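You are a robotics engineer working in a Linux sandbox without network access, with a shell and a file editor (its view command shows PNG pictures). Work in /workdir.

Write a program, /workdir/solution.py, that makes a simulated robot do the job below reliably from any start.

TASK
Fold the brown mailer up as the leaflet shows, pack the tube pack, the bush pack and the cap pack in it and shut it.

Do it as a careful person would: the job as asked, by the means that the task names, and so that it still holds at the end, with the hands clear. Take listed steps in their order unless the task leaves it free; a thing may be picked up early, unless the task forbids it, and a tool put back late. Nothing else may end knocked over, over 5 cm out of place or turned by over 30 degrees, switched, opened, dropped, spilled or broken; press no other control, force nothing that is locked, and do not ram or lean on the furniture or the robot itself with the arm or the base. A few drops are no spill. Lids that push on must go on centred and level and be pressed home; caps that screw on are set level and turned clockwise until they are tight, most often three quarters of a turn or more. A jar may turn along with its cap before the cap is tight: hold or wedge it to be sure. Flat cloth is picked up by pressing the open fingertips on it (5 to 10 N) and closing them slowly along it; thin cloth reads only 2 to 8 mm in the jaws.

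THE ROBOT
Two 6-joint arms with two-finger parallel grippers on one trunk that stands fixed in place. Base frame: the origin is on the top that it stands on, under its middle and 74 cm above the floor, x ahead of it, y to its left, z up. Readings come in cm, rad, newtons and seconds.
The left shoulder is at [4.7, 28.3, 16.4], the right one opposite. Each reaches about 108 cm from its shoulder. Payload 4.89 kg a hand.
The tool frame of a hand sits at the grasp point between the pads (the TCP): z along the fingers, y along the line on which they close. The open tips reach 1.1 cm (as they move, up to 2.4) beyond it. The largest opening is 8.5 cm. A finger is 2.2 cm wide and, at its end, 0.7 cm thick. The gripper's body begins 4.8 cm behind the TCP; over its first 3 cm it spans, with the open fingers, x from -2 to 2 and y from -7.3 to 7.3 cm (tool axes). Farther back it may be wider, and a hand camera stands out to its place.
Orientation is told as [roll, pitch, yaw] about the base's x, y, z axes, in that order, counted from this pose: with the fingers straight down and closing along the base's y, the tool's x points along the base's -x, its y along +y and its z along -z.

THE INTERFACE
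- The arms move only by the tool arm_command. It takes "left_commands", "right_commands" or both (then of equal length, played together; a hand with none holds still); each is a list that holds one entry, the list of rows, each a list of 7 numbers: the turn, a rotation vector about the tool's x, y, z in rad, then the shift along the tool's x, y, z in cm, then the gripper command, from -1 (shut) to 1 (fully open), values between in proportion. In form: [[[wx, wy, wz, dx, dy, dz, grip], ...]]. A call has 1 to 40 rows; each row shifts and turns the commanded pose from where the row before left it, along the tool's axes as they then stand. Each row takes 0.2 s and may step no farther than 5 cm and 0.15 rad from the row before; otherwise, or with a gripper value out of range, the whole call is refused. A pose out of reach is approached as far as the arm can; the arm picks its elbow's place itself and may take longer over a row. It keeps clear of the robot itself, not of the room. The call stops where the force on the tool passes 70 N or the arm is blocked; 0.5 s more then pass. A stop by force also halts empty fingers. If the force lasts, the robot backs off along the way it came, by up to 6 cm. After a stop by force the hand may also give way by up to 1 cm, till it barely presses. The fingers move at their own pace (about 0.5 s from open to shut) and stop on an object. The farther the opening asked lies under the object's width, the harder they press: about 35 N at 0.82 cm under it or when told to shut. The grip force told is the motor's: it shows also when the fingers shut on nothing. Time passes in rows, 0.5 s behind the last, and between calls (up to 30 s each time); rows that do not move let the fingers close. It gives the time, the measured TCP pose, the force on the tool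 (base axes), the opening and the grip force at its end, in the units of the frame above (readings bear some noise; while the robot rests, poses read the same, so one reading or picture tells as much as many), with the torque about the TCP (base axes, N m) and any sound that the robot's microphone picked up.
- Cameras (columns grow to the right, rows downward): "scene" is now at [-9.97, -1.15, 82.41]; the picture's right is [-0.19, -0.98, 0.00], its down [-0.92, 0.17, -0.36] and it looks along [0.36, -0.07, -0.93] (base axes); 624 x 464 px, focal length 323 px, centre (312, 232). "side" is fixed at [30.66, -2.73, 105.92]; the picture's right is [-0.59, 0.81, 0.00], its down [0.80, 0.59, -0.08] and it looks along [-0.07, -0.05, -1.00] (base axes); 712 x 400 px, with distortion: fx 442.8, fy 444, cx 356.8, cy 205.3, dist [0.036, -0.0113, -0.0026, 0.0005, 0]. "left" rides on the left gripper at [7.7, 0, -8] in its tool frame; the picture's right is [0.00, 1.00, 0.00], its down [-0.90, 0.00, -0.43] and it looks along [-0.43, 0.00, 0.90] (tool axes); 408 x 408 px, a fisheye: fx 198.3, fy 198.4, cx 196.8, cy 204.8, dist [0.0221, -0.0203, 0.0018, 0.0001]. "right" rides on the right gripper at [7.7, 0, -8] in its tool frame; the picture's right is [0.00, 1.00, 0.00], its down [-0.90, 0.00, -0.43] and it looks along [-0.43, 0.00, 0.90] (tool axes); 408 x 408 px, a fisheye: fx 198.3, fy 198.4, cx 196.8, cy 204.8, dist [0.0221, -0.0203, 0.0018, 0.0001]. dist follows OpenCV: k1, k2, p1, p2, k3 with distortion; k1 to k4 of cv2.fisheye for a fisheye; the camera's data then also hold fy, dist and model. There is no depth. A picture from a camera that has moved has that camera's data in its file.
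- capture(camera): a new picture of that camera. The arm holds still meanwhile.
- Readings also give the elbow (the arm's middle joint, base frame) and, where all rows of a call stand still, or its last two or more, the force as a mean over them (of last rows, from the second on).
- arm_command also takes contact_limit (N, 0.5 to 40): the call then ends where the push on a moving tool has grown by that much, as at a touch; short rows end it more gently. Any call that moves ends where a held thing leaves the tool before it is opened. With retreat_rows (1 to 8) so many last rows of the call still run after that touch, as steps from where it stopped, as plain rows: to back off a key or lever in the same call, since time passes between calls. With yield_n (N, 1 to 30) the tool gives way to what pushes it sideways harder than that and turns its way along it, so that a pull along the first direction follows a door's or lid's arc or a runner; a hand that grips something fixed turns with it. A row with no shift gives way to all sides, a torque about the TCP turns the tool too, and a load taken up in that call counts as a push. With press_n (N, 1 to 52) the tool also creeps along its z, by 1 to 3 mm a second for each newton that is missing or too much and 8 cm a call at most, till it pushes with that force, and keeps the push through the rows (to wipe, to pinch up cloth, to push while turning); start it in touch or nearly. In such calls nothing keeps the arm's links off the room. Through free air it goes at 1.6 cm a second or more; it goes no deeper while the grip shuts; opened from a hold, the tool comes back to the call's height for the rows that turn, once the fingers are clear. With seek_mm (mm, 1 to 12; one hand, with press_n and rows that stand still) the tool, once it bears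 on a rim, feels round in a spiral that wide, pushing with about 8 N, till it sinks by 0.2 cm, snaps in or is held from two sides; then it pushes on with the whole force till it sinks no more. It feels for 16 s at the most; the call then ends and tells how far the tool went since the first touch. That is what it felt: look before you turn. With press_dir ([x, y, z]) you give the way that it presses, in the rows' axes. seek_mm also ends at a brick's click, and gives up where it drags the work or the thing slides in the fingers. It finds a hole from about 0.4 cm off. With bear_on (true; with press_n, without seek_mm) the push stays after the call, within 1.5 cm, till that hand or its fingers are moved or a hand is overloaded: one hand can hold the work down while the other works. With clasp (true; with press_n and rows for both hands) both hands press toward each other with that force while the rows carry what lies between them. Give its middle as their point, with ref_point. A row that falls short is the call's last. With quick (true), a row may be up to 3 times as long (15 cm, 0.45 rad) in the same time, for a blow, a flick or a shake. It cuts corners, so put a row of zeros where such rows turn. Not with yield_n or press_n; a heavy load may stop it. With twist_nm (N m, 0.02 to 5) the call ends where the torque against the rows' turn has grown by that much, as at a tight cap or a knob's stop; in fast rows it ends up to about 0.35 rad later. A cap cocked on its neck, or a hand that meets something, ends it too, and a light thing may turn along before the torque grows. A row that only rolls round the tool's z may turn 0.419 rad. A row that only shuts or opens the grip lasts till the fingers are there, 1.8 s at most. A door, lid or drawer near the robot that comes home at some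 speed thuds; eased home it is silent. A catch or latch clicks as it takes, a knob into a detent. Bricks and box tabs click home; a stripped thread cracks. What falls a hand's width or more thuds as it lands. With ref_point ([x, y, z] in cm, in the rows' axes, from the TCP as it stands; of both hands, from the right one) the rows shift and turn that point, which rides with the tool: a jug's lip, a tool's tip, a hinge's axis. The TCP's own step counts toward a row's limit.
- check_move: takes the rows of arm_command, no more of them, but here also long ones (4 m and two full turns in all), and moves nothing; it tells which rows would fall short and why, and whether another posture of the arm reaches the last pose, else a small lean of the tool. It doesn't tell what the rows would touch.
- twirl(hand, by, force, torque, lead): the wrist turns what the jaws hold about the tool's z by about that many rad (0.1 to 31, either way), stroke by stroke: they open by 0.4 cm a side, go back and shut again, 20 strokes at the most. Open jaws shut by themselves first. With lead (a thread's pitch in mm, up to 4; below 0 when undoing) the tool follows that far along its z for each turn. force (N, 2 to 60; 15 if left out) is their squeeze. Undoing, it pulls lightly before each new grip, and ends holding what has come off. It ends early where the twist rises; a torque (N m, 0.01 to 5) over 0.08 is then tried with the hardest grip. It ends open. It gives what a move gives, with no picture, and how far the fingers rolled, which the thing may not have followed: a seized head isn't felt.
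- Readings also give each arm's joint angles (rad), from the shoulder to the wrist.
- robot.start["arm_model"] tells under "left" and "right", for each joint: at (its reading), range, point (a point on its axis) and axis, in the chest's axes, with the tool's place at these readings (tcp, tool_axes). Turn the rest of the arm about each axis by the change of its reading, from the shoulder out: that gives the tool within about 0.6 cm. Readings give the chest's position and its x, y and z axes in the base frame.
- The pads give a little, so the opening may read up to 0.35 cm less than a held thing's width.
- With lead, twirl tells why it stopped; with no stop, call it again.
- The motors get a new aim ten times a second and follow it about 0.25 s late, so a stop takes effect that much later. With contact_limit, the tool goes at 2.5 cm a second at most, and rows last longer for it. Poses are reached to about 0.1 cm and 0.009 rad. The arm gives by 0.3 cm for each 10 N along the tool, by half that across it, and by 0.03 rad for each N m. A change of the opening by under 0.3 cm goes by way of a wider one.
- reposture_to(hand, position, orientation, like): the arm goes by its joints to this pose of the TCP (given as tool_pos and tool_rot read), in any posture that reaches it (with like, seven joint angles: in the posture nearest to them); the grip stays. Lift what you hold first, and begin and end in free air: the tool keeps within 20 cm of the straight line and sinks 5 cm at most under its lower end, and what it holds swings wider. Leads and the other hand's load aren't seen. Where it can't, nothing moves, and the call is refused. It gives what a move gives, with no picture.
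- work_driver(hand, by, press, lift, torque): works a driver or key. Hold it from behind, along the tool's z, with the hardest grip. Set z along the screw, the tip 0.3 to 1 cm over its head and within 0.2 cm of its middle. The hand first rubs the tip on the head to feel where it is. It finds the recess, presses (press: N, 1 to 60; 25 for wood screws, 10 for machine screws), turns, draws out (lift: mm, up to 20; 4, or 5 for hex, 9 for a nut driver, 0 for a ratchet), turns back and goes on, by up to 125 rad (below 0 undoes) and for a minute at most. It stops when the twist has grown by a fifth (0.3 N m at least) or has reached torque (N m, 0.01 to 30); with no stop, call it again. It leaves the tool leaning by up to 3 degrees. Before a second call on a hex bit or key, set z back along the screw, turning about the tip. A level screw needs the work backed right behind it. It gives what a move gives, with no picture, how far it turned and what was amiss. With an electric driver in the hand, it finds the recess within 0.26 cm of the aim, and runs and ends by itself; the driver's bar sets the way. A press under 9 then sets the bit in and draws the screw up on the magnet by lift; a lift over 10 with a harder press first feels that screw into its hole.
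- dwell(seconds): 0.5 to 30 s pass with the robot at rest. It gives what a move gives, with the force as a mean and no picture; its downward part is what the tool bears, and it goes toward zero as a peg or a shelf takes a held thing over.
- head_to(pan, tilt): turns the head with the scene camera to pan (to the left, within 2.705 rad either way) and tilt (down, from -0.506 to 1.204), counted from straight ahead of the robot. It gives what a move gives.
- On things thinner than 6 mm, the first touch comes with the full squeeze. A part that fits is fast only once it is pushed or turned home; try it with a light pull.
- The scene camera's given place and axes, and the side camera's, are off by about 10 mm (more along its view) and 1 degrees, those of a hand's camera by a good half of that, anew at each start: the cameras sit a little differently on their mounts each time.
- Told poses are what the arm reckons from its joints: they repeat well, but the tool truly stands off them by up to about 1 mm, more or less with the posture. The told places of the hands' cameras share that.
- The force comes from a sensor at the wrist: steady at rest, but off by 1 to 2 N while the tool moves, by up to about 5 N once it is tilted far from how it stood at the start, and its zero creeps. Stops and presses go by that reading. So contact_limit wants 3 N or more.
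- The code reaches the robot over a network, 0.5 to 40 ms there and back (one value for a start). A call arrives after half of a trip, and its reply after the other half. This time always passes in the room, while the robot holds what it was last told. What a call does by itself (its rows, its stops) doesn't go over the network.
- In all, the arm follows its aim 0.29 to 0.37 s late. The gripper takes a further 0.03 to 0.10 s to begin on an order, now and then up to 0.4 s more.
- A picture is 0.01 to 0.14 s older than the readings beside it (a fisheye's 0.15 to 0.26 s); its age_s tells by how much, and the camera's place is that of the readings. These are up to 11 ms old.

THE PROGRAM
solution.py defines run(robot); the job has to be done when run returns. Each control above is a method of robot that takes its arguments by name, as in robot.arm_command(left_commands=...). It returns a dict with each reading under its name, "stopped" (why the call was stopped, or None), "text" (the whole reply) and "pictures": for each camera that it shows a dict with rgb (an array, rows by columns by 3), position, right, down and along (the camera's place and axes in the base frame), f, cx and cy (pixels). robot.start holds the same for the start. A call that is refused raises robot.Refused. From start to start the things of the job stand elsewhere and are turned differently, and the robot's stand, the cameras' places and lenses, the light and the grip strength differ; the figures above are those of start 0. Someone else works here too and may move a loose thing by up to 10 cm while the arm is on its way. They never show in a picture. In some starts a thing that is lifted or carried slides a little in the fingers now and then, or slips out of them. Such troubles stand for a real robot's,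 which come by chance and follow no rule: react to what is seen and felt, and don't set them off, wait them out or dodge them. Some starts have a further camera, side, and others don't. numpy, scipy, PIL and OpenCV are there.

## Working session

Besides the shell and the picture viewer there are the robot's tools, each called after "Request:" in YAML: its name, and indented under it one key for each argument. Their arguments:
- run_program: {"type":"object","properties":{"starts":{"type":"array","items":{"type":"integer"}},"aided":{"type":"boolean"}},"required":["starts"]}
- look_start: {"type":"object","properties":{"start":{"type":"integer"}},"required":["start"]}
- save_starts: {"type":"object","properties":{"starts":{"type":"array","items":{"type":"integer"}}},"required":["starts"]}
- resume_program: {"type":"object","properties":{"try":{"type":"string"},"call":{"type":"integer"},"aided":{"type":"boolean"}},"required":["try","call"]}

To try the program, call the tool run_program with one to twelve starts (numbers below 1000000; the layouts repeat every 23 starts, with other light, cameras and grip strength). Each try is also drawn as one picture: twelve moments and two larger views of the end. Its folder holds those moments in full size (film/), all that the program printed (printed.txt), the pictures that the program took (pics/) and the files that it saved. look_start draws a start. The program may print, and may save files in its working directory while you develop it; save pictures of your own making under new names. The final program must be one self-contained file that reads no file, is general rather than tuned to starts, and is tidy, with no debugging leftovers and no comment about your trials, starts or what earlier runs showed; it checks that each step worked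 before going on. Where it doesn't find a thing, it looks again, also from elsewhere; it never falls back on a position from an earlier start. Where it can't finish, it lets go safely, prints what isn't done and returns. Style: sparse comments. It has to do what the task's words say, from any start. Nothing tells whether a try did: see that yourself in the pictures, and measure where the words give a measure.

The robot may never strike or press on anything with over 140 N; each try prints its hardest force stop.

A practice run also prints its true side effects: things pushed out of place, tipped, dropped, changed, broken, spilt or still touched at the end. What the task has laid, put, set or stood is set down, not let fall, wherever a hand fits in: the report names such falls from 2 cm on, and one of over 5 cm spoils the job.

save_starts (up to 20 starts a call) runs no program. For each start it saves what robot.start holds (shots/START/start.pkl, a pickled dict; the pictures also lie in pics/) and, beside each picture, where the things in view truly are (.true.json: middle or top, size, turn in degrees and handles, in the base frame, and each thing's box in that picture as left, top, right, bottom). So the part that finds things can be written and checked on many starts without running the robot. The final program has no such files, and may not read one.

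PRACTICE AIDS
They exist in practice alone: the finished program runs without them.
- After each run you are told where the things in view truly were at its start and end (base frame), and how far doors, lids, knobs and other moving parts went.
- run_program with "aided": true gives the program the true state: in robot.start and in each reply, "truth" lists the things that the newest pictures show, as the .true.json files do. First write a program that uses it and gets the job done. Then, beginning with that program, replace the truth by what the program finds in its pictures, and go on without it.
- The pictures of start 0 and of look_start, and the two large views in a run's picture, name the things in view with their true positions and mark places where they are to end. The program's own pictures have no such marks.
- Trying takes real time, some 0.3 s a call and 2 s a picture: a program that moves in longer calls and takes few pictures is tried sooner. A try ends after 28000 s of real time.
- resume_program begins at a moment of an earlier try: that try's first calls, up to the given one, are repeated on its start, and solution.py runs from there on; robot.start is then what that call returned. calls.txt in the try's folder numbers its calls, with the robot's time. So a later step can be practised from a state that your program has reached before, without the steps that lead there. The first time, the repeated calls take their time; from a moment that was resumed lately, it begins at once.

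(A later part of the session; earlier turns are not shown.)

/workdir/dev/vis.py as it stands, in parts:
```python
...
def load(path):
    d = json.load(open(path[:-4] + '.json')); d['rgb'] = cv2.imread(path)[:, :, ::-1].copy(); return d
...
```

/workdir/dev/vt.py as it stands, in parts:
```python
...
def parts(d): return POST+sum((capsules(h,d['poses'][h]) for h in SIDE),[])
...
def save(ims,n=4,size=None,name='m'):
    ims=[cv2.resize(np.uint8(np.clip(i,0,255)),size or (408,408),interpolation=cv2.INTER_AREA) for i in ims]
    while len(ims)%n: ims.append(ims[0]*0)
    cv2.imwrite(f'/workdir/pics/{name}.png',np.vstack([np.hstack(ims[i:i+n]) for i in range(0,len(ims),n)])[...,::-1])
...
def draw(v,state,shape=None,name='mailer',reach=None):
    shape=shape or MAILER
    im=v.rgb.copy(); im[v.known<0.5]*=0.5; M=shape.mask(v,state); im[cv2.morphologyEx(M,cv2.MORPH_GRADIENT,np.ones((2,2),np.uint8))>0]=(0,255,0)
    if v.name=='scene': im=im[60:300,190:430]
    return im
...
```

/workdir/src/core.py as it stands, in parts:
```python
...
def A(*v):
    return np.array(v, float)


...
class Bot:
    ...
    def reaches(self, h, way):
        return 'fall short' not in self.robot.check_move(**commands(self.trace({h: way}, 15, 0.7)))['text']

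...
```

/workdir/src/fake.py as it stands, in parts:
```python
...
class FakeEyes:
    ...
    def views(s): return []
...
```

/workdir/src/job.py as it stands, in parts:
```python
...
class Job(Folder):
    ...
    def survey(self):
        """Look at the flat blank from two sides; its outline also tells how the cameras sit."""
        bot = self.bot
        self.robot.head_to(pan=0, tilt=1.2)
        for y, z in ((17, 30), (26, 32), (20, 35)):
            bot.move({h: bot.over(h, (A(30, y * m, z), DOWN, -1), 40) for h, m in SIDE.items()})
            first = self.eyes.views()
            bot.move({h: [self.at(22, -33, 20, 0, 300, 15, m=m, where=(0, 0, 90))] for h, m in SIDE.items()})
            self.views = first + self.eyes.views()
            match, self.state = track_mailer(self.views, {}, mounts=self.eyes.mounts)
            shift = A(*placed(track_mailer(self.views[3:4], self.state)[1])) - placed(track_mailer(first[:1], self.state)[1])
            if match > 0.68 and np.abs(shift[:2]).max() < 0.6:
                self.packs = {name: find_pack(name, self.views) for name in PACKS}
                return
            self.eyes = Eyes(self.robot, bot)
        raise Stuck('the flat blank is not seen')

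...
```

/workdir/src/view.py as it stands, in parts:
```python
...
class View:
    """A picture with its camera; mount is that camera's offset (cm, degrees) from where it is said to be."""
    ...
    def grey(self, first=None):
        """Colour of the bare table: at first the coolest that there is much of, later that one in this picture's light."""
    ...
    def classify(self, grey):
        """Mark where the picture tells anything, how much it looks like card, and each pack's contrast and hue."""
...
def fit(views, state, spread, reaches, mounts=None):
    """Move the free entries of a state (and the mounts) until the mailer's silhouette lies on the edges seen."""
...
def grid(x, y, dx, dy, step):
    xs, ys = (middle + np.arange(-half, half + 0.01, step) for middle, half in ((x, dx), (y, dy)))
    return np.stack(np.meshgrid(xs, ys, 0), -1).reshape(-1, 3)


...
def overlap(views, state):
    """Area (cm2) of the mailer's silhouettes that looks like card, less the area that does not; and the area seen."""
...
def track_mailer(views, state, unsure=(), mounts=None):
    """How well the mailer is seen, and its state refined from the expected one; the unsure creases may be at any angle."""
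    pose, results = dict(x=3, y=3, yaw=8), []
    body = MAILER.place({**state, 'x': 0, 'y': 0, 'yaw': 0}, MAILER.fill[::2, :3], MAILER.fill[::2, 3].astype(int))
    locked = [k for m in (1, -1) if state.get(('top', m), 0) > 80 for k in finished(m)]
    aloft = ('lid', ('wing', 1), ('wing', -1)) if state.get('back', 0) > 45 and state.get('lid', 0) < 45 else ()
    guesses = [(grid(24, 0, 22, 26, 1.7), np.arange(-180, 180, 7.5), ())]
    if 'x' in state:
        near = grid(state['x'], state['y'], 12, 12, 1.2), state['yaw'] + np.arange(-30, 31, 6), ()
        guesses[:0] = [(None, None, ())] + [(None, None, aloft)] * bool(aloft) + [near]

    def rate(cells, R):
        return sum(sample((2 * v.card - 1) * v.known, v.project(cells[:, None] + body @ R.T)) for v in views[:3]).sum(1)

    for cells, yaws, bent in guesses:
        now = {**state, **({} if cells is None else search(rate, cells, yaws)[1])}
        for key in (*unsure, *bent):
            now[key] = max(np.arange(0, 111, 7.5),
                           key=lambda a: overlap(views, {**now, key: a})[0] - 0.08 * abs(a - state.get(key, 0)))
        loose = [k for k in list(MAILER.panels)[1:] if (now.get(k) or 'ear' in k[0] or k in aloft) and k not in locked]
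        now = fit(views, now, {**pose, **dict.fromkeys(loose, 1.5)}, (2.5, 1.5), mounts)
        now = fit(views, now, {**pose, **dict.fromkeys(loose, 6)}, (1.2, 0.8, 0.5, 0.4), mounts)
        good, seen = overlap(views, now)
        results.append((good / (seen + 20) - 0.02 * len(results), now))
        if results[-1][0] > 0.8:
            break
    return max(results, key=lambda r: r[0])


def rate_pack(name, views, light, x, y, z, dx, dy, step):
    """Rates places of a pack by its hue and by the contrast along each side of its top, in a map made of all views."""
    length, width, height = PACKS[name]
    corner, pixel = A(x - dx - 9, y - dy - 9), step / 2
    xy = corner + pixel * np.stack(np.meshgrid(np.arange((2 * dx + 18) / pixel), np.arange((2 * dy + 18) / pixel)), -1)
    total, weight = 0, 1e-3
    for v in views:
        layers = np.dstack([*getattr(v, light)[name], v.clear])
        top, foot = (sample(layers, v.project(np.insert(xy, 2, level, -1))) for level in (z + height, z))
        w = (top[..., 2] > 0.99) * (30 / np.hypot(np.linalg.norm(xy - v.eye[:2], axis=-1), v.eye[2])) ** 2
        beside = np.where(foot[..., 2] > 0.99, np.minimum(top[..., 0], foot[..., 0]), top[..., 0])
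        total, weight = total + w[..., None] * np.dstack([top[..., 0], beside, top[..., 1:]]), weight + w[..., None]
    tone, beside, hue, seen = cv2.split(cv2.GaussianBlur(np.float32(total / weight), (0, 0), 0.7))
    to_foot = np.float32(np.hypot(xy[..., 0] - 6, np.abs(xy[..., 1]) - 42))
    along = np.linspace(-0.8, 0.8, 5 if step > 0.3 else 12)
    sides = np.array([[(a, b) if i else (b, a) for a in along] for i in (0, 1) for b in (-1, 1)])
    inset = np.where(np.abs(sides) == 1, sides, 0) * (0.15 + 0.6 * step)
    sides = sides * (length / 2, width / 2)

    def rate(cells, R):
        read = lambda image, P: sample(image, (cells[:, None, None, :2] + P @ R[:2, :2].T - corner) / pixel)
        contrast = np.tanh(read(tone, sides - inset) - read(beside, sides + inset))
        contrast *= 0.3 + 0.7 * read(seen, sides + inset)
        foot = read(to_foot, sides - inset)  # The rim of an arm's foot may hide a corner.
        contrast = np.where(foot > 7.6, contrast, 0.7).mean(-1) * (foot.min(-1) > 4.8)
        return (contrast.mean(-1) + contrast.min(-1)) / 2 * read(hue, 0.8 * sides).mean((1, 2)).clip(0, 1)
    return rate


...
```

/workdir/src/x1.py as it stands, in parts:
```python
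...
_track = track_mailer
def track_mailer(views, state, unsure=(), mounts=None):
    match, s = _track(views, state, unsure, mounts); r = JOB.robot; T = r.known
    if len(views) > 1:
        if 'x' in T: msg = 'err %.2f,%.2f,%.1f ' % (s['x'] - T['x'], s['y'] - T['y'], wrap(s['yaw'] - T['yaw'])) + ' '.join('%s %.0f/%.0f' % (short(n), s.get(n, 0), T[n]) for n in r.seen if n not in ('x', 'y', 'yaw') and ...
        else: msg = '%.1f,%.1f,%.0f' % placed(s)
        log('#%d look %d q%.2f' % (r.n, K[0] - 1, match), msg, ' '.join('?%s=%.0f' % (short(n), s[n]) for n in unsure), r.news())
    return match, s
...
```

```bash
cd /workdir; cat runs/091_start1040/pics/177_scene.json; echo; cat runs/091_start1040/pics/179_right.json; ls runs/091_start1040/pics | head -30 | tr '\n' ' '; cat dev/lk.py; cat dev/vt.py | head -40
```

```text
{"position": [-9.55, 0.01, 81.56], "right": [0.0001, -1.0, -0.0002], "down": [-0.9314, 0.0, -0.3641], "along": [0.3641, 0.0002, -0.9314], "f": 286.0, "cx": 312.0, "cy": 232.0, "age_s": 0.045}
{"position": [30.72, -23.72, 20.09], "right": [-1.0, 0.0019, -0.0028], "down": [0.0005, 0.9011, 0.4336], "along": [0.0034, 0.4336, -0.9011], "f": 198.3, "cx": 196.8, "cy": 204.8, "fy": 198.4, "dist": [0.0221, -0.0203, 0.0018, 0.0001], "model": "fisheye", "age_s": 0.197}000_left.json 000_left.png 000_right.json 000_right.png 000_scene.json 000_scene.png 000_side.json 000_side.png 005_scene.json 005_scene.png 006_left.json 006_left.png 007_right.json 007_right.png 010_scene.json 010_scene.png 011_left.json 011_left.png 012_right.json 012_right.png 018_scene.json 018_scene.png 019_left.json 019_left.png 020_right.json 020_right.png 035_scene.json 035_scene.png 036_left.json 036_left.png import sys,pickle,numpy as np,cv2
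# usage: lk.py run:look:cam ...
ims=[]
for a in sys.argv[1:]:
    r,k,c=a.split(':'); d=pickle.load(open(f'/workdir/runs/{r}/look{int(k):02d}.pkl','rb'))
    im=d['pics'][{'s':'scene','l':'left','r':'right'}[c]]['rgb']; im=cv2.resize(im,(int(im.shape[1]*408/im.shape[0]),408))
    im=np.ascontiguousarray(im[:,(im.shape[1]-408)//2:][:,:408]); cv2.putText(im,a[4:],(4,14),0,0.5,(255,0,0),1); ims.append(im)
while len(ims)%4: ims.append(ims[0]*0)
cv2.imwrite('/workdir/pics/m.png',np.vstack([np.hstack(ims[i:i+4]) for i in range(0,len(ims),4)])[...,::-1])
import sys,pickle,glob,json,time
src='/workdir/src/'
exec(open(src+'core.py').read()+open(src+'see.py').read()+open(src+'view.py').read())
def look(run,k): return pickle.load(open(f'/workdir/runs/{run}/look{k:02d}.pkl','rb'))
def looks(run): return [pickle.load(open(f,'rb')) for f in sorted(glob.glob(f'/workdir/runs/{run}/look*.pkl'))]
def parts(d): return POST+sum((capsules(h,d['poses'][h]) for h in SIDE),[])
def tstate(d): return {**{k:v for k,v in d['expect'].items()},**d['known']}
def save(ims,n=4,size=None,name='m'):
    ims=[cv2.resize(np.uint8(np.clip(i,0,255)),size or (408,408),interpolation=cv2.INTER_AREA) for i in ims]
    while len(ims)%n: ims.append(ims[0]*0)
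    cv2.imwrite(f'/workdir/pics/{name}.png',np.vstack([np.hstack(ims[i:i+n]) for i in range(0,len(ims),n)])[...,::-1])
def mkviews(d,mounts,greys,cams=('scene','left','right')):
    V=[View(c,d['pics'][c],mounts[c],parts(d)) for c in cams if c in d['pics']]
    for v in V:
        if v.name not in greys: greys[v.name]=v.grey()
        v.classify(greys[v.name])
    return V
def draw(v,state,shape=None,name='mailer',reach=None):
    shape=shape or MAILER
    im=v.rgb.copy(); im[v.known<0.5]*=0.5; M=shape.mask(v,state); im[cv2.morphologyEx(M,cv2.MORPH_GRADIENT,np.ones((2,2),np.uint8))>0]=(0,255,0)
    if v.name=='scene': im=im[60:300,190:430]
    return im
def ortho(views,state,lim=(-26,26,-14,32),res=0.05,z=0.3,power=4):
    u,w=np.meshgrid(np.arange(lim[0],lim[1],res),np.arange(lim[3],lim[2],-res)); P=np.stack([u,w,u*0+z],-1)@rot(UP,state['yaw']).T+A(state['x'],state['y'],0)
    acc=0;W=1e-30
    for v in views:
        q=v.project(P); d=np.linalg.norm(P-v.eye,axis=-1); k=sample(v.known,q)*(v.f[0]/d*(v.eye[2]/d))**power
        acc=acc+k[...,None]*sample(np.dstack([v.paint['mailer'],v.light]),q); W=W+k
    return acc/W[...,None]
RUNS=('043_start46','043_start49','043_start60','043_start65')

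def mkv(d):
    V=[View(c,d['pics'][c],d['mounts'][c].copy(),parts(d)) for c in ('scene','left','right')]
    for v in V:
        v.classify(v.grey(d['greys'][v.name]))
    return V
```

```bash
cd /workdir; cat > dev/rp.py <<'E'
exec(open('/workdir/dev/vt.py').read())
from PIL import Image
def shots(run):
    out=[]
    for f in sorted(glob.glob(f'/workdir/runs/{run}/pics/*_scene.png'))[1:]:
        n=int(f.split('/')[-1][:3]); pics={}; poses={}
        for k,c in enumerate(('scene','left','right')):
            b=f'/workdir/runs/{run}/pics/{n+k:03d}_{c}'
            p=json.load(open(b+'.json')); p['rgb']=np.array(Image.open(b+'.png').convert('RGB')); pics[c]=p
            if k:
                C=np.array([[0,1,0],[-0.9011,0,-0.4336],[-0.4336,0,0.9011]]); R=np.array([p[a] for a in ('right','down','along')]).T@C
                poses[c]=(A(*p['position'])-R@A(7.7,0,-8),R,-1)
        out.append(dict(n=n,pics=pics,poses=poses))
    return out
def mk(d,mounts,greys):
    V=[View(c,d['pics'][c],mounts[c],parts(d)) for c in mounts]
    for v in V:
        if v.name not in greys: greys[v.name]=v.grey()
        v.classify(v.grey(greys[v.name]))
    return V
def calib(S):
    mounts={c:np.zeros(6) for c in ('scene','left','right')}; greys={}
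    V=mk(S[0],mounts,greys)+mk(S[1],mounts,greys)
    q,s=track_mailer(V,{},mounts=mounts)
    return mounts,greys,q,s
E
cat > dev/k30.py <<'E'
exec(open('/workdir/dev/rp.py').read())
S=shots('091_start1040'); mounts,greys,q,s=calib(S); print(q,s,mounts)
st=dict(x=29.4,y=-0.1,yaw=90,front=80,back=61); st.update({('back ear',-1):73,('front ear',-1):86,('front ear',1):-10})
ims=[]
for d in S:
    if d['n'] in (177,186,240):
        V=mk(d,mounts,greys); k=('front ear',-1)
        print([(a,round(overlap(V,{**st,k:a})[0],1)) for a in np.arange(0,111,15).tolist()])
        for v in V: print(v.name,[round(overlap([v],{**st,k:a})[0],1) for a in np.arange(0,111,15).tolist()])
        q,r=track_mailer(V,st,(k,)); print(d['n'],q,{k:round(float(v),1) for k,v in r.items()})
        if d['n']<200: ims+=[draw(v,r) for v in V]+[V[2].card[...,None]*A(255,255,255)*V[2].known[...,None]+(1-V[2].known[...,None])*A(0,0,120)]
save(ims)
E
python3 dev/k30.py
```

```text
0.768428669799288 {'x': np.float64(20.070210437778666), 'y': np.float64(15.062763617391376), 'yaw': np.float64(96.45581948426302), ('front ear', 1): np.float64(3.2162752339747422), ('back ear', 1): np.float64(-0.3926539982192293), ('front ear', -1): np.float64(0.9861165257482598), ('back ear', -1): np.float64(0.04544531640793192)} {'scene': array([ 0.43038809, -0.90260412,  0.43098019,  1.34448425,  0.78750119,
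       -0.11392783]), 'left': array([ 0.46378611, -0.01945376, -0.54515528, -0.05493193, -0.31138775,
        0.04530304]), 'right': array([-0.29746986, -0.00212125,  0.89213908, -0.00749606, -0.72285517,
       -0.17266685])}
[(0, np.float64(765.8)), (15, np.float64(753.2)), (30, np.float64(742.3)), (45, np.float64(740.1)), (60, np.float64(738.1)), (75, np.float64(736.7)), (90, np.float64(735.3)), (105, np.float64(734.5))]
scene [np.float64(22.0), np.float64(20.4), np.float64(18.6), np.float64(16.5), np.float64(14.5), np.float64(13.1), np.float64(11.8), np.float64(10.9)]
left [np.float64(386.0), np.float64(386.0), np.float64(386.0), np.float64(386.0), np.float64(386.0), np.float64(386.0), np.float64(386.0), np.float64(386.0)]
right [np.float64(357.8), np.float64(346.7), np.float64(337.6), np.float64(337.5), np.float64(337.5), np.float64(337.5), np.float64(337.5), np.float64(337.5)]
177 0.6665067834469538 {'x': 29.2, 'y': -0.4, 'yaw': 89.1, 'front': 79.0, 'back': 71.4, ('back ear', -1): 73.1, ('front ear', -1): -4.6, ('front ear', 1): -8.2, 'lid': 79.8, ('wing', 1): 0.0, ('wing', -1): -0.4, ('back ear', 1): 0.0}
[(0, np.float64(708.0)), (15, np.float64(718.0)), (30, np.float64(720.8)), (45, np.float64(718.6)), (60, np.float64(716.6)), (75, np.float64(715.3)), (90, np.float64(714.0)), (105, np.float64(713.1))]
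scene [np.float64(19.6), np.float64(18.1), np.float64(16.3), np.float64(14.2), np.float64(12.1), np.float64(10.7), np.float64(9.4), np.float64(8.6)]
left [np.float64(383.8), np.float64(383.8), np.float64(383.8), np.float64(383.8), np.float64(383.8), np.float64(383.8), np.float64(383.8), np.float64(383.8)]
right [np.float64(304.6), np.float64(316.2), np.float64(320.8), np.float64(320.7), np.float64(320.7), np.float64(320.8), np.float64(320.8), np.float64(320.8)]
186 0.6477793127437739 {'x': 29.4, 'y': 0.0, 'yaw': 89.9, 'front': 79.9, 'back': 60.4, ('back ear', -1): 73.0, ('front ear', -1): 30.0, ('front ear', 1): -7.2, 'lid': 14.2, ('wing', 1): 0.0, ('wing', -1): -0.8, ('back ear', 1): 0.0}
[(0, np.float64(793.5)), (15, np.float64(802.8)), (30, np.float64(801.9)), (45, np.float64(799.6)), (60, np.float64(797.6)), (75, np.float64(796.2)), (90, np.float64(794.9)), (105, np.float64(794.0))]
scene [np.float64(14.9), np.float64(13.2), np.float64(11.2), np.float64(9.0), np.float64(6.9), np.float64(5.6), np.float64(4.2), np.float64(3.4)]
left [np.float64(461.2), np.float64(461.2), np.float64(461.2), np.float64(461.2), np.float64(461.2), np.float64(461.2), np.float64(461.2), np.float64(461.2)]
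right [np.float64(317.4), np.float64(328.4), np.float64(329.4), np.float64(329.4), np.float64(329.4), np.float64(329.4), np.float64(329.4), np.float64(329.4)]
240 0.7106173976749728 {'x': 29.5, 'y': 0.0, 'yaw': 90.0, 'front': 79.7, 'back': 60.8, ('back ear', -1): 73.0, ('front ear', -1): 22.5, ('front ear', 1): -7.7, 'lid': 22.1, ('wing', 1): 0.0, ('wing', -1): -0.4, ('back ear', 1): 0.0}
```

View /workdir/pics/m.png

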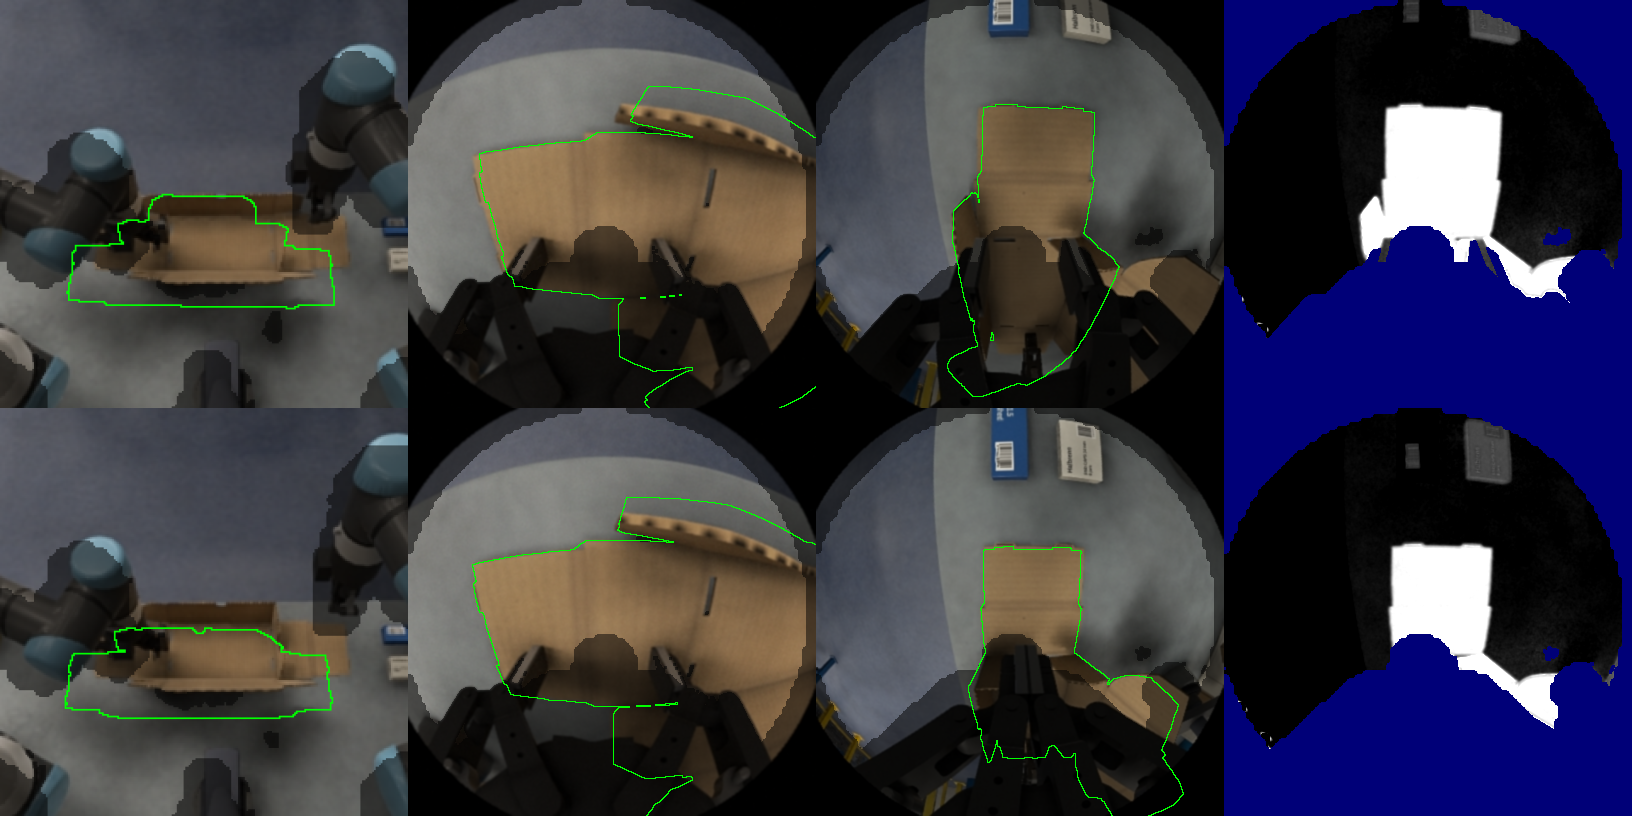

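```bash
cd /workdir; cat > dev/k31.py <<'E'
exec(open('/workdir/dev/rp.py').read())
S=shots('091_start1040'); mounts,greys,q,s=calib(S); print(greys)
ims=[]
card=lambda v:(v.card[...,None]*A(255,255,255)*v.known[...,None]+(1-v.known[...,None])*A(0,0,120))
for d in S[:2]:
    V=mk(d,mounts,greys); ims+=[draw(v,s) for v in V]+[card(V[0])[60:300,190:430]]
    print([overlap([v],s).round() for v in V])
    z={c:np.zeros(6) for c in mounts}; V=mk(d,z,greys); 
    if d is S[0]: ims+=[draw(v,s) for v in V]+[V[0].rgb[60:300,190:430]]
save(ims)
E
python3 dev/k31.py
```

```text
{'scene': array([96.67786, 97.25278, 94.65561], dtype=float32), 'left': array([113.36103 , 114.24764 , 111.222694], dtype=float32), 'right': array([112.51825, 116.04762, 114.14979], dtype=float32)}
[array([402., 809.]), array([824., 872.]), array([691., 734.])]
[array([378., 756.]), array([648., 688.]), array([218., 235.])]
```

View /workdir/pics/m.png

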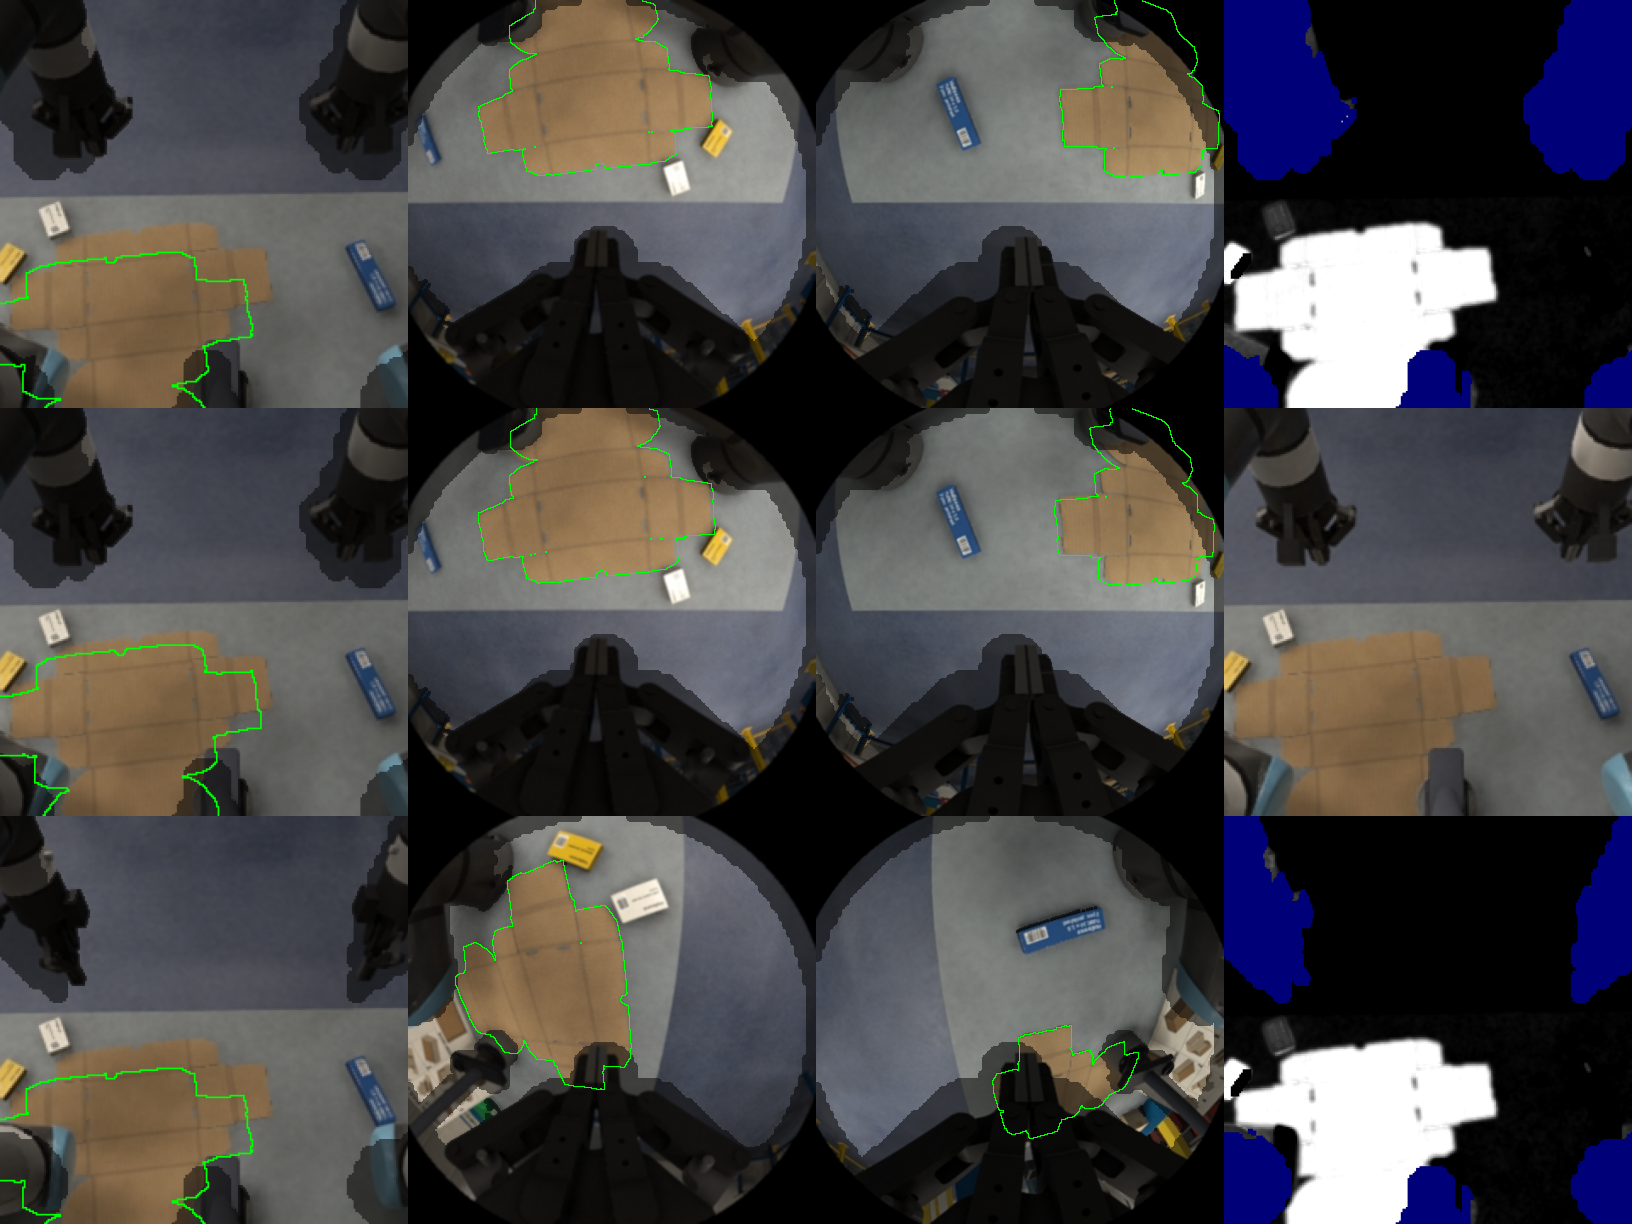

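```bash
cd /workdir; cat > dev/k32.py <<'E'
exec(open('/workdir/dev/rp.py').read())
import os,copy
def new(views,mounts):
    state, head = track_mailer(views, {}, mounts=mounts)[1], views[0]
    seen = track_mailer([head], state)[1]
    head.mount[:3] += head.axes @ A(state['x'] - seen['x'], state['y'] - seen['y'], 0)
    return track_mailer(views, state, mounts=mounts)
def old(views,mounts): return track_mailer(views, {}, mounts=mounts)
runs=sorted(os.path.basename(d) for p in ('073','090','091') for d in glob.glob(f'/workdir/runs/{p}_*'))[int(sys.argv[1])::2]
for r in runs:
    S=shots(r)[:2]; out=r[-4:]
    for f in (old,new):
        mounts={c:np.zeros(6) for c in ('scene','left','right')}; greys={}
        V=mk(S[0],mounts,greys)+mk(S[1],mounts,greys); t=time.time()
        q,s=f(V,mounts)
        per=[(lambda g:g[0]/(g[1]+20))(overlap([v for v in V if v.name==c],s)) for c in mounts]
        out+=' | q%.2f %s %.1f,%.1f,%.1f %.1fs'%(q,np.round(per,2),s['x'],s['y'],s['yaw'],time.time()-t)
    print(out,np.round(mounts['scene'],1),flush=True)
E
(python3 dev/k32.py 0 > /tmp/a0 & python3 dev/k32.py 1 > /tmp/a1; wait); sort /tmp/a0 /tmp/a1
```

```text
1012 | q0.92 [0.91 0.89 0.93] 27.8,-2.8,95.5 1.3s | q0.92 [0.91 0.89 0.93] 27.8,-2.8,95.5 1.5s [-0.1 -0.1  0.7  1.3 -0.5  0.2]
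1013 | q0.87 [0.87 0.86 0.87] 30.2,3.6,99.6 1.2s | q0.87 [0.87 0.86 0.87] 30.2,3.6,99.6 1.5s [ 0.5  1.1  0.4 -0.4 -0.  -0.5]
1014 | q0.92 [0.89 0.93 0.92] 18.8,1.1,69.1 1.1s | q0.92 [0.89 0.93 0.92] 18.8,1.1,69.1 1.6s [-0.   0.8  0.2  0.1 -0.3  0.1]
1015 | q0.92 [0.91 0.92 0.92] 23.1,-5.2,71.8 1.1s | q0.92 [0.91 0.92 0.92] 23.1,-5.2,71.8 1.6s [ 0.   0.3  2.9  0.4 -0.4 -0.3]
1016 | q0.91 [0.87 0.93 0.92] 18.3,-5.5,80.2 1.3s | q0.91 [0.87 0.93 0.92] 18.3,-5.6,80.2 1.6s [-0.9  1.1 -0.7 -0.6 -0.5  0.4]
1017 | q0.93 [0.93 0.93 0.91] 19.9,15.0,96.4 1.3s | q0.93 [0.93 0.93 0.91] 19.9,15.0,96.4 1.9s [ 0.2  0.1 -1.1  1.  -0.4 -1.6]
1018 | q0.92 [0.91 0.92 0.92] 21.3,1.3,117.5 1.2s | q0.92 [0.91 0.92 0.92] 21.3,1.3,117.5 1.5s [ 0.   0.3  0.2  0.2 -0.4  1.3]
1019 | q0.92 [0.9  0.91 0.91] 18.8,-4.9,103.6 1.4s | q0.92 [0.9  0.91 0.91] 18.8,-4.9,103.6 1.5s [-0.4  0.2  0.3  0.4 -1.  -0.4]
1020 | q0.92 [0.91 0.91 0.92] 19.0,3.9,115.5 1.2s | q0.92 [0.91 0.91 0.92] 19.0,3.9,115.5 1.6s [ 0.6 -0.1  0.2  1.1  0.7  0. ]
1021 | q0.93 [0.92 0.93 0.93] 21.0,6.7,-125.4 1.4s | q0.93 [0.92 0.93 0.93] 21.0,6.7,-125.4 1.9s [ 0.1  0.2  0.8 -0.9  0.7 -0.2]
1022 | q0.91 [0.89 0.91 0.9 ] 15.7,-1.0,69.5 1.3s | q0.91 [0.89 0.91 0.9 ] 15.7,-1.0,69.5 1.5s [0.1 0.1 0.1 1.  0.1 0.1]
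1023 | q0.93 [0.91 0.92 0.93] 22.6,7.5,106.2 1.6s | q0.93 [0.91 0.92 0.93] 22.6,7.5,106.2 1.8s [-0.5  0.5  1.8  0.3 -0.7 -0.1]
1035 | q0.93 [0.91 0.92 0.94] 27.7,-2.9,95.7 1.3s | q0.93 [0.91 0.92 0.94] 27.7,-3.0,95.7 1.6s [-0.1  0.3 -0.2  1.1 -0.2  0.7]
1036 | q0.93 [0.91 0.92 0.94] 30.0,3.5,100.0 1.3s | q0.93 [0.91 0.92 0.94] 30.0,3.5,100.0 1.6s [ 0.3  0.8  0.4  0.1 -0.1  0.5]
1037 | q0.93 [0.9  0.93 0.93] 18.8,1.0,69.0 1.2s | q0.93 [0.9  0.93 0.93] 18.8,1.0,69.0 1.5s [-0.4  0.5  0.6  0.  -0.4  0.9]
1038 | q0.93 [0.91 0.92 0.93] 23.0,-5.2,71.7 1.3s | q0.93 [0.91 0.92 0.93] 23.0,-5.2,71.7 1.6s [-0.2  0.2 -1.   0.6  0.1  0.3]
1039 | q0.87 [0.87 0.86 0.85] 18.3,-5.5,80.7 1.2s | q0.87 [0.87 0.86 0.85] 18.3,-5.5,80.7 1.8s [-0.4  0.3  0.   0.7 -0.2  0. ]
1040 | q0.77 [0.49 0.93 0.92] 20.1,15.1,96.5 1.4s | q0.92 [0.89 0.93 0.92] 20.1,15.0,96.6 1.7s [-0.3  1.2 -2.6 -1.  -1.5  0.4]
1041 | q0.93 [0.89 0.92 0.94] 21.3,1.3,117.5 1.1s | q0.93 [0.89 0.92 0.94] 21.3,1.3,117.5 1.4s [-0.7  0.4  0.5  0.5 -0.9  0.1]
1042 | q0.93 [0.91 0.93 0.94] 19.1,-4.8,103.5 1.1s | q0.93 [0.91 0.93 0.93] 19.1,-4.9,103.5 1.6s [ 0.6  0.5  2.2  0.   0.7 -0.3]
1043 | q0.92 [0.9  0.9  0.93] 19.0,3.8,115.4 1.3s | q0.92 [0.9  0.9  0.93] 19.0,3.8,115.4 1.6s [-0.3  0.2  1.5  0.4 -0.6 -0.2]
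1044 | q0.89 [0.91 0.89 0.87] 21.1,6.8,-125.4 1.3s | q0.90 [0.91 0.89 0.87] 21.1,6.8,-125.4 1.6s [-0.3 -0.4  3.  -0.7 -0.1  0.5]
1046 | q0.93 [0.91 0.94 0.92] 22.6,7.3,106.5 1.2s | q0.93 [0.91 0.94 0.92] 22.6,7.3,106.5 1.6s [ 0.2  0.2 -0.4  0.9  0.1 -0.2]
1047 | q0.93 [0.91 0.93 0.93] 20.2,1.9,71.6 1.2s | q0.93 [0.91 0.93 0.93] 20.2,1.9,71.6 1.7s [0.1 0.3 0.2 0.  0.4 0.5]
1048 | q0.94 [0.92 0.94 0.93] 18.1,6.0,67.0 1.2s | q0.94 [0.92 0.94 0.93] 18.1,6.0,67.0 1.6s [-0.2  0.6  0.6 -0.4  0.   0.2]
1049 | q0.92 [0.9  0.91 0.93] 28.2,0.0,111.9 1.2s | q0.92 [0.9  0.91 0.93] 28.2,0.0,111.9 1.6s [ 0.4  1.   0.4 -0.6 -0.1  0.7]
1050 | q0.90 [0.87 0.91 0.89] 28.2,-13.8,80.5 1.2s | q0.90 [0.87 0.91 0.89] 28.2,-13.8,80.5 1.5s [ 0.2  0.1  1.2  0.7 -0.2  0.4]
1051 | q0.85 [0.84 0.86 0.84] 21.4,-15.3,122.7 1.2s | q0.85 [0.84 0.86 0.84] 21.4,-15.3,122.7 1.7s [ 0.5 -0.4  0.2  0.3 -0.1  0.7]
1052 | q0.93 [0.91 0.93 0.94] 26.0,-3.7,67.5 1.2s | q0.93 [0.91 0.93 0.94] 26.0,-3.7,67.5 1.6s [ 0.2  0.1  1.4  0.7  0.2 -0.5]
1053 | q0.94 [0.92 0.95 0.93] 15.4,12.5,-88.7 1.2s | q0.94 [0.92 0.95 0.93] 15.4,12.5,-88.7 1.6s [ 0.2 -0.4  1.2  0.8  0.7  0.2]
1054 | q0.93 [0.9  0.93 0.93] 21.0,-0.7,91.7 1.2s | q0.93 [0.9  0.93 0.93] 21.0,-0.7,91.7 1.5s [ 0.4  0.9  1.  -0.3  0.6 -0.1]
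1055 | q0.93 [0.92 0.94 0.91] 14.6,8.5,-80.8 1.2s | q0.93 [0.92 0.94 0.91] 14.6,8.5,-80.8 1.5s [-0.2  0.   1.1  0.  -0.1 -0.6]
1056 | q0.93 [0.91 0.9  0.93] 27.4,-4.2,115.9 1.2s | q0.93 [0.91 0.9  0.93] 27.4,-4.2,115.9 1.6s [ 0.3  0.1 -0.2  0.1 -0.7  1.3]
1057 | q0.93 [0.89 0.92 0.94] 24.3,2.3,97.9 1.2s | q0.93 [0.89 0.92 0.94] 24.3,2.3,97.9 1.6s [-0.3  0.5  1.1  0.2 -0.5  1.2]
1068 | q0.92 [0.9  0.92 0.92] 15.6,-1.1,69.7 1.2s | q0.92 [0.9  0.92 0.92] 15.6,-1.1,69.7 1.6s [ 0.1  0.3 -0.   0.2  0.4  0.8]
```

```bash
cd /workdir; cat > dev/k33.py <<'E'
exec(open('/workdir/dev/k32.py').read().split('runs=sorted')[0])
runs=sorted(os.path.basename(d) for p in ('090','091') for d in glob.glob(f'/workdir/runs/{p}_*'))[int(sys.argv[1])::2]
rng=np.random.default_rng(int(sys.argv[1])); bad={'old':0,'new':0}; N=0
for r in runs:
    S=shots(r)[:2]
    mounts={c:np.zeros(6) for c in ('scene','left','right')}; greys={}
    V=mk(S[0],mounts,greys)+mk(S[1],mounts,greys); q,ref=new(V,mounts); true={c:m.copy() for c,m in mounts.items()}
    base=[(v.eye.copy(),v.axes.copy()) for v in V]
    for k in range(8):
        err={c:rng.normal(0,1,6)*(A(1.3,1.3,2,1.5,1.5,1.5) if c=='scene' else A(.6,.6,.9,.7,.7,.7)) for c in mounts}
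        for v,(e,a) in zip(V,base):
            m=true[v.name]; e=e+a.T@m[:3]; a=Rot.from_rotvec(np.radians(m[3:])).as_matrix().T@a
            m=err[v.name]; v.eye=e+a.T@m[:3]; v.axes=Rot.from_rotvec(np.radians(m[3:])).as_matrix().T@a
        N+=1
        for f in (old,new):
            for m in mounts.values(): m[:]=0
            q,s=f(V,mounts)
            per=[(lambda g:g[0]/(g[1]+20))(overlap([v for v in V if v.name==c],s)) for c in mounts]
            d=np.hypot(s['x']-ref['x'],s['y']-ref['y'])
            if min(per)<0.8 or d>0.6:
                bad[f.__name__]+=1
                if f is new: print(r[-4:],np.round(per,2),round(d,2),{c:np.round(e,1).tolist() for c,e in err.items()},flush=True)
print(N,bad)
E
(python3 dev/k33.py 0 > /tmp/a0 & python3 dev/k33.py 1 > /tmp/a1; wait); cat /tmp/a0 /tmp/a1
```

```text
1048 [0.93 0.5  0.87] 9.42 {'scene': [-1.6, -1.5, -3.5, -1.4, -4.7, -1.7], 'left': [0.8, -0.2, 0.8, -0.3, 1.2, 0.1], 'right': [-0.2, 1.5, -0.3, -0.9, 0.1, -0.0]}
1054 [0.9  0.92 0.76] 0.31 {'scene': [-0.1, 1.9, -1.0, -0.8, 2.0, 0.8], 'left': [0.6, -0.2, 0.7, -0.5, -0.5, 0.4], 'right': [-0.4, 0.5, 2.2, -1.2, -0.5, 0.8]}
1068 [0.9  0.74 0.68] 4.22 {'scene': [-0.6, 2.0, -2.6, -2.8, -0.3, -0.6], 'left': [-0.8, -0.5, -0.4, -0.3, 0.1, 0.5], 'right': [0.2, 0.2, 1.5, 0.8, -2.0, -0.3]}
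96 {'old': 16, 'new': 3}
1042 [0.34 0.93 0.93] 0.08 {'scene': [-0.9, 0.9, 4.7, -3.9, 1.1, -0.3], 'left': [0.5, 0.5, 0.0, -0.7, -1.0, -1.3], 'right': [0.7, -0.1, -0.5, -0.2, -0.9, 0.2]}
1044 [0.64 0.7  0.63] 11.9 {'scene': [-0.3, -2.3, 0.2, 1.5, 1.0, -1.0], 'left': [-0.4, -0.7, 0.6, 1.0, -0.4, -1.2], 'right': [0.1, 0.4, -2.4, 0.1, 1.5, 0.6]}
1044 [0.76 0.53 0.7 ] 10.73 {'scene': [-2.6, -1.1, -1.6, 0.5, -1.3, 0.8], 'left': [0.2, 0.8, 2.0, 2.0, 0.9, -0.8], 'right': [-0.2, 0.1, 1.9, 0.5, 0.8, -0.1]}
1044 [0.65 0.67 0.62] 13.16 {'scene': [0.4, -1.5, -1.3, 2.5, 1.7, -1.0], 'left': [0.4, -0.4, 1.5, -0.4, 0.1, 1.0], 'right': [-0.5, 0.8, -0.7, 0.2, -0.2, -0.1]}
88 {'old': 14, 'new': 4}
```

```bash
cd /workdir/src; python3 - <<'E'
s=open('view.py').read()
s=s.replace("def track_mailer(views, state, unsure=(), mounts=None):","def track_mailer(views, state, unsure=()):")
s=s.replace("""    guesses = [(grid(24, 0, 22, 26, 1.7), np.arange(-180, 180, 7.5), ())]
""","""    guesses = [(grid(24, 0, 22, 26, 1.7), yaw + np.arange(-45, 45, 7.5), ()) for yaw in (90, -90, 0, 180)]
""")
s=s.replace("(2.5, 1.5), mounts)","(2.5, 1.5))").replace("(1.2, 0.8, 0.5, 0.4), mounts)","(1.2, 0.8, 0.5, 0.4))")
s=s.replace('''        good, seen = overlap(views, now)
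        results.append((good / (seen + 20) - 0.02 * len(results), now))
''','''        results.append((agreement(views, now) - 0.02 * min(len(results), 3), now))
''')
s=s.replace('''def track_mailer(views''','''def agreement(views, state):
    good, seen = overlap(views, state)
    return good / (seen + 20)


def track_mailer(views''')
s=s.replace('''def rate_pack(''','''def calibrate(views, mounts):
    """Fit the cameras' mounts to the flat blank; gives the worst camera's match and the blank's state."""
    rough, head = track_mailer([v for v in views if v.fisheye], {})[1], views[0]
    seen = track_mailer([head], rough)[1]  # The head camera may be off by more than the edge search reaches.
    head.mount[:3] = head.axes @ A(rough['x'] - seen['x'], rough['y'] - seen['y'], 0)
    spread = dict(x=3, y=3, yaw=8)
    state = fit(views, {k: rough[k] for k in spread}, spread, (2.5, 2.5, 1.5, 1.2, 0.8, 0.5, 0.4), mounts)
    return min(agreement([v for v in views if v.name == camera], state) for camera in mounts), state


def rate_pack(''')
open('view.py','w').write(s)
s=open('job.py').read()
s=s.replace("for y, z in ((17, 30), (26, 32), (20, 35)):","for y, z, needed in ((17, 30, 0.78), (26, 32, 0.72), (20, 35, 0.62)):")
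s=s.replace("match, self.state = track_mailer(self.views, {}, mounts=self.eyes.mounts)","match, self.state = calibrate(self.views, self.eyes.mounts)")
s=s.replace("if match > 0.68 and np.abs","if match > needed and np.abs")
open('job.py','w').write(s)
s=open('x1.py').read()
s=s.replace("def track_mailer(views, state, unsure=(), mounts=None):","def track_mailer(views, state, unsure=()):").replace("_track(views, state, unsure, mounts)","_track(views, state, unsure)")
open('x1.py','w').write(s)
E
cd /workdir; cat > dev/k34.py <<'E'
exec(open('/workdir/dev/rp.py').read())
import os
runs=sorted(os.path.basename(d) for p in ('090','091') for d in glob.glob(f'/workdir/runs/{p}_*'))[int(sys.argv[1])::2]
rng=np.random.default_rng(int(sys.argv[1])); bad=0; N=0; D=[]
for r in runs:
    S=shots(r)[:2]
    mounts={c:np.zeros(6) for c in ('scene','left','right')}; greys={}
    V=mk(S[0],mounts,greys)+mk(S[1],mounts,greys); t=time.time(); q,ref=calibrate(V,mounts); true={c:m.copy() for c,m in mounts.items()}
    print(r[-4:],'q%.2f %.1f,%.1f,%.1f %.1fs'%(q,*ref.values(),time.time()-t),flush=True)
    base=[(v.eye.copy(),v.axes.copy()) for v in V]
    for k in range(8):
        err={c:rng.normal(0,1,6)*(A(1.3,1.3,2,1.5,1.5,1.5) if c=='scene' else A(.6,.6,.9,.7,.7,.7)) for c in mounts}
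        for v,(e,a) in zip(V,base):
            m=true[v.name]; e=e+a.T@m[:3]; a=Rot.from_rotvec(np.radians(m[3:])).as_matrix().T@a
            m=err[v.name]; v.eye=e+a.T@m[:3]; v.axes=Rot.from_rotvec(np.radians(m[3:])).as_matrix().T@a
        N+=1
        for m in mounts.values(): m[:]=0
        q,s=calibrate(V,mounts)
        d=np.hypot(s['x']-ref['x'],s['y']-ref['y']); D.append(d)
        if q<0.8 or d>0.6:
            bad+=1; print('  BAD',round(q,2),round(d,2),round(s['yaw']),{c:np.round(e,1).tolist() for c,e in err.items()},flush=True)
print(N,bad,np.median(D))
E
(python3 dev/k34.py 0 > /tmp/a0 2>&1 & python3 dev/k34.py 1 > /tmp/a1 2>&1; wait); cat /tmp/a0 /tmp/a1
```

```text
1046 q0.91 22.7,7.5,106.5 0.8s
1048 q0.92 18.1,6.0,67.0 0.8s
1050 q0.87 28.2,-13.8,80.5 0.8s
1052 q0.91 26.0,-3.7,67.5 0.8s
1054 q0.90 21.0,-0.7,91.7 0.7s
1056 q0.90 27.4,-4.3,115.9 0.7s
1035 q0.91 27.7,-2.9,95.7 0.7s
1037 q0.90 18.8,1.0,69.0 0.6s
1039 q0.85 18.3,-5.5,80.6 0.7s
1041 q0.89 21.3,1.3,117.5 0.7s
1043 q0.90 19.0,3.8,115.4 0.7s
1068 q0.90 15.6,-1.1,69.7 0.7s
96 0 0.07457015009235547
1047 q0.91 20.2,1.9,71.6 0.8s
1049 q0.90 28.2,0.0,111.9 0.8s
1051 q0.84 21.4,-15.3,122.7 0.8s
1053 q0.92 15.4,12.5,-88.7 1.1s
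1055 q0.91 14.6,8.5,-80.8 1.0s
1057 q0.89 24.3,2.3,97.9 0.7s
1036 q0.91 30.0,3.5,100.0 0.8s
1038 q0.91 23.0,-5.2,71.7 0.8s
1040 q0.89 20.1,15.0,96.6 0.7s
1042 q0.91 19.1,-4.8,103.6 0.7s
  BAD 0.62 0.08 103 {'scene': [-0.9, 0.9, 4.7, -3.9, 1.1, -0.3], 'left': [0.5, 0.5, 0.0, -0.7, -1.0, -1.3], 'right': [0.7, -0.1, -0.5, -0.2, -0.9, 0.2]}
1044 q0.87 21.1,6.8,-125.4 1.2s
88 1 0.08574886563897317
```

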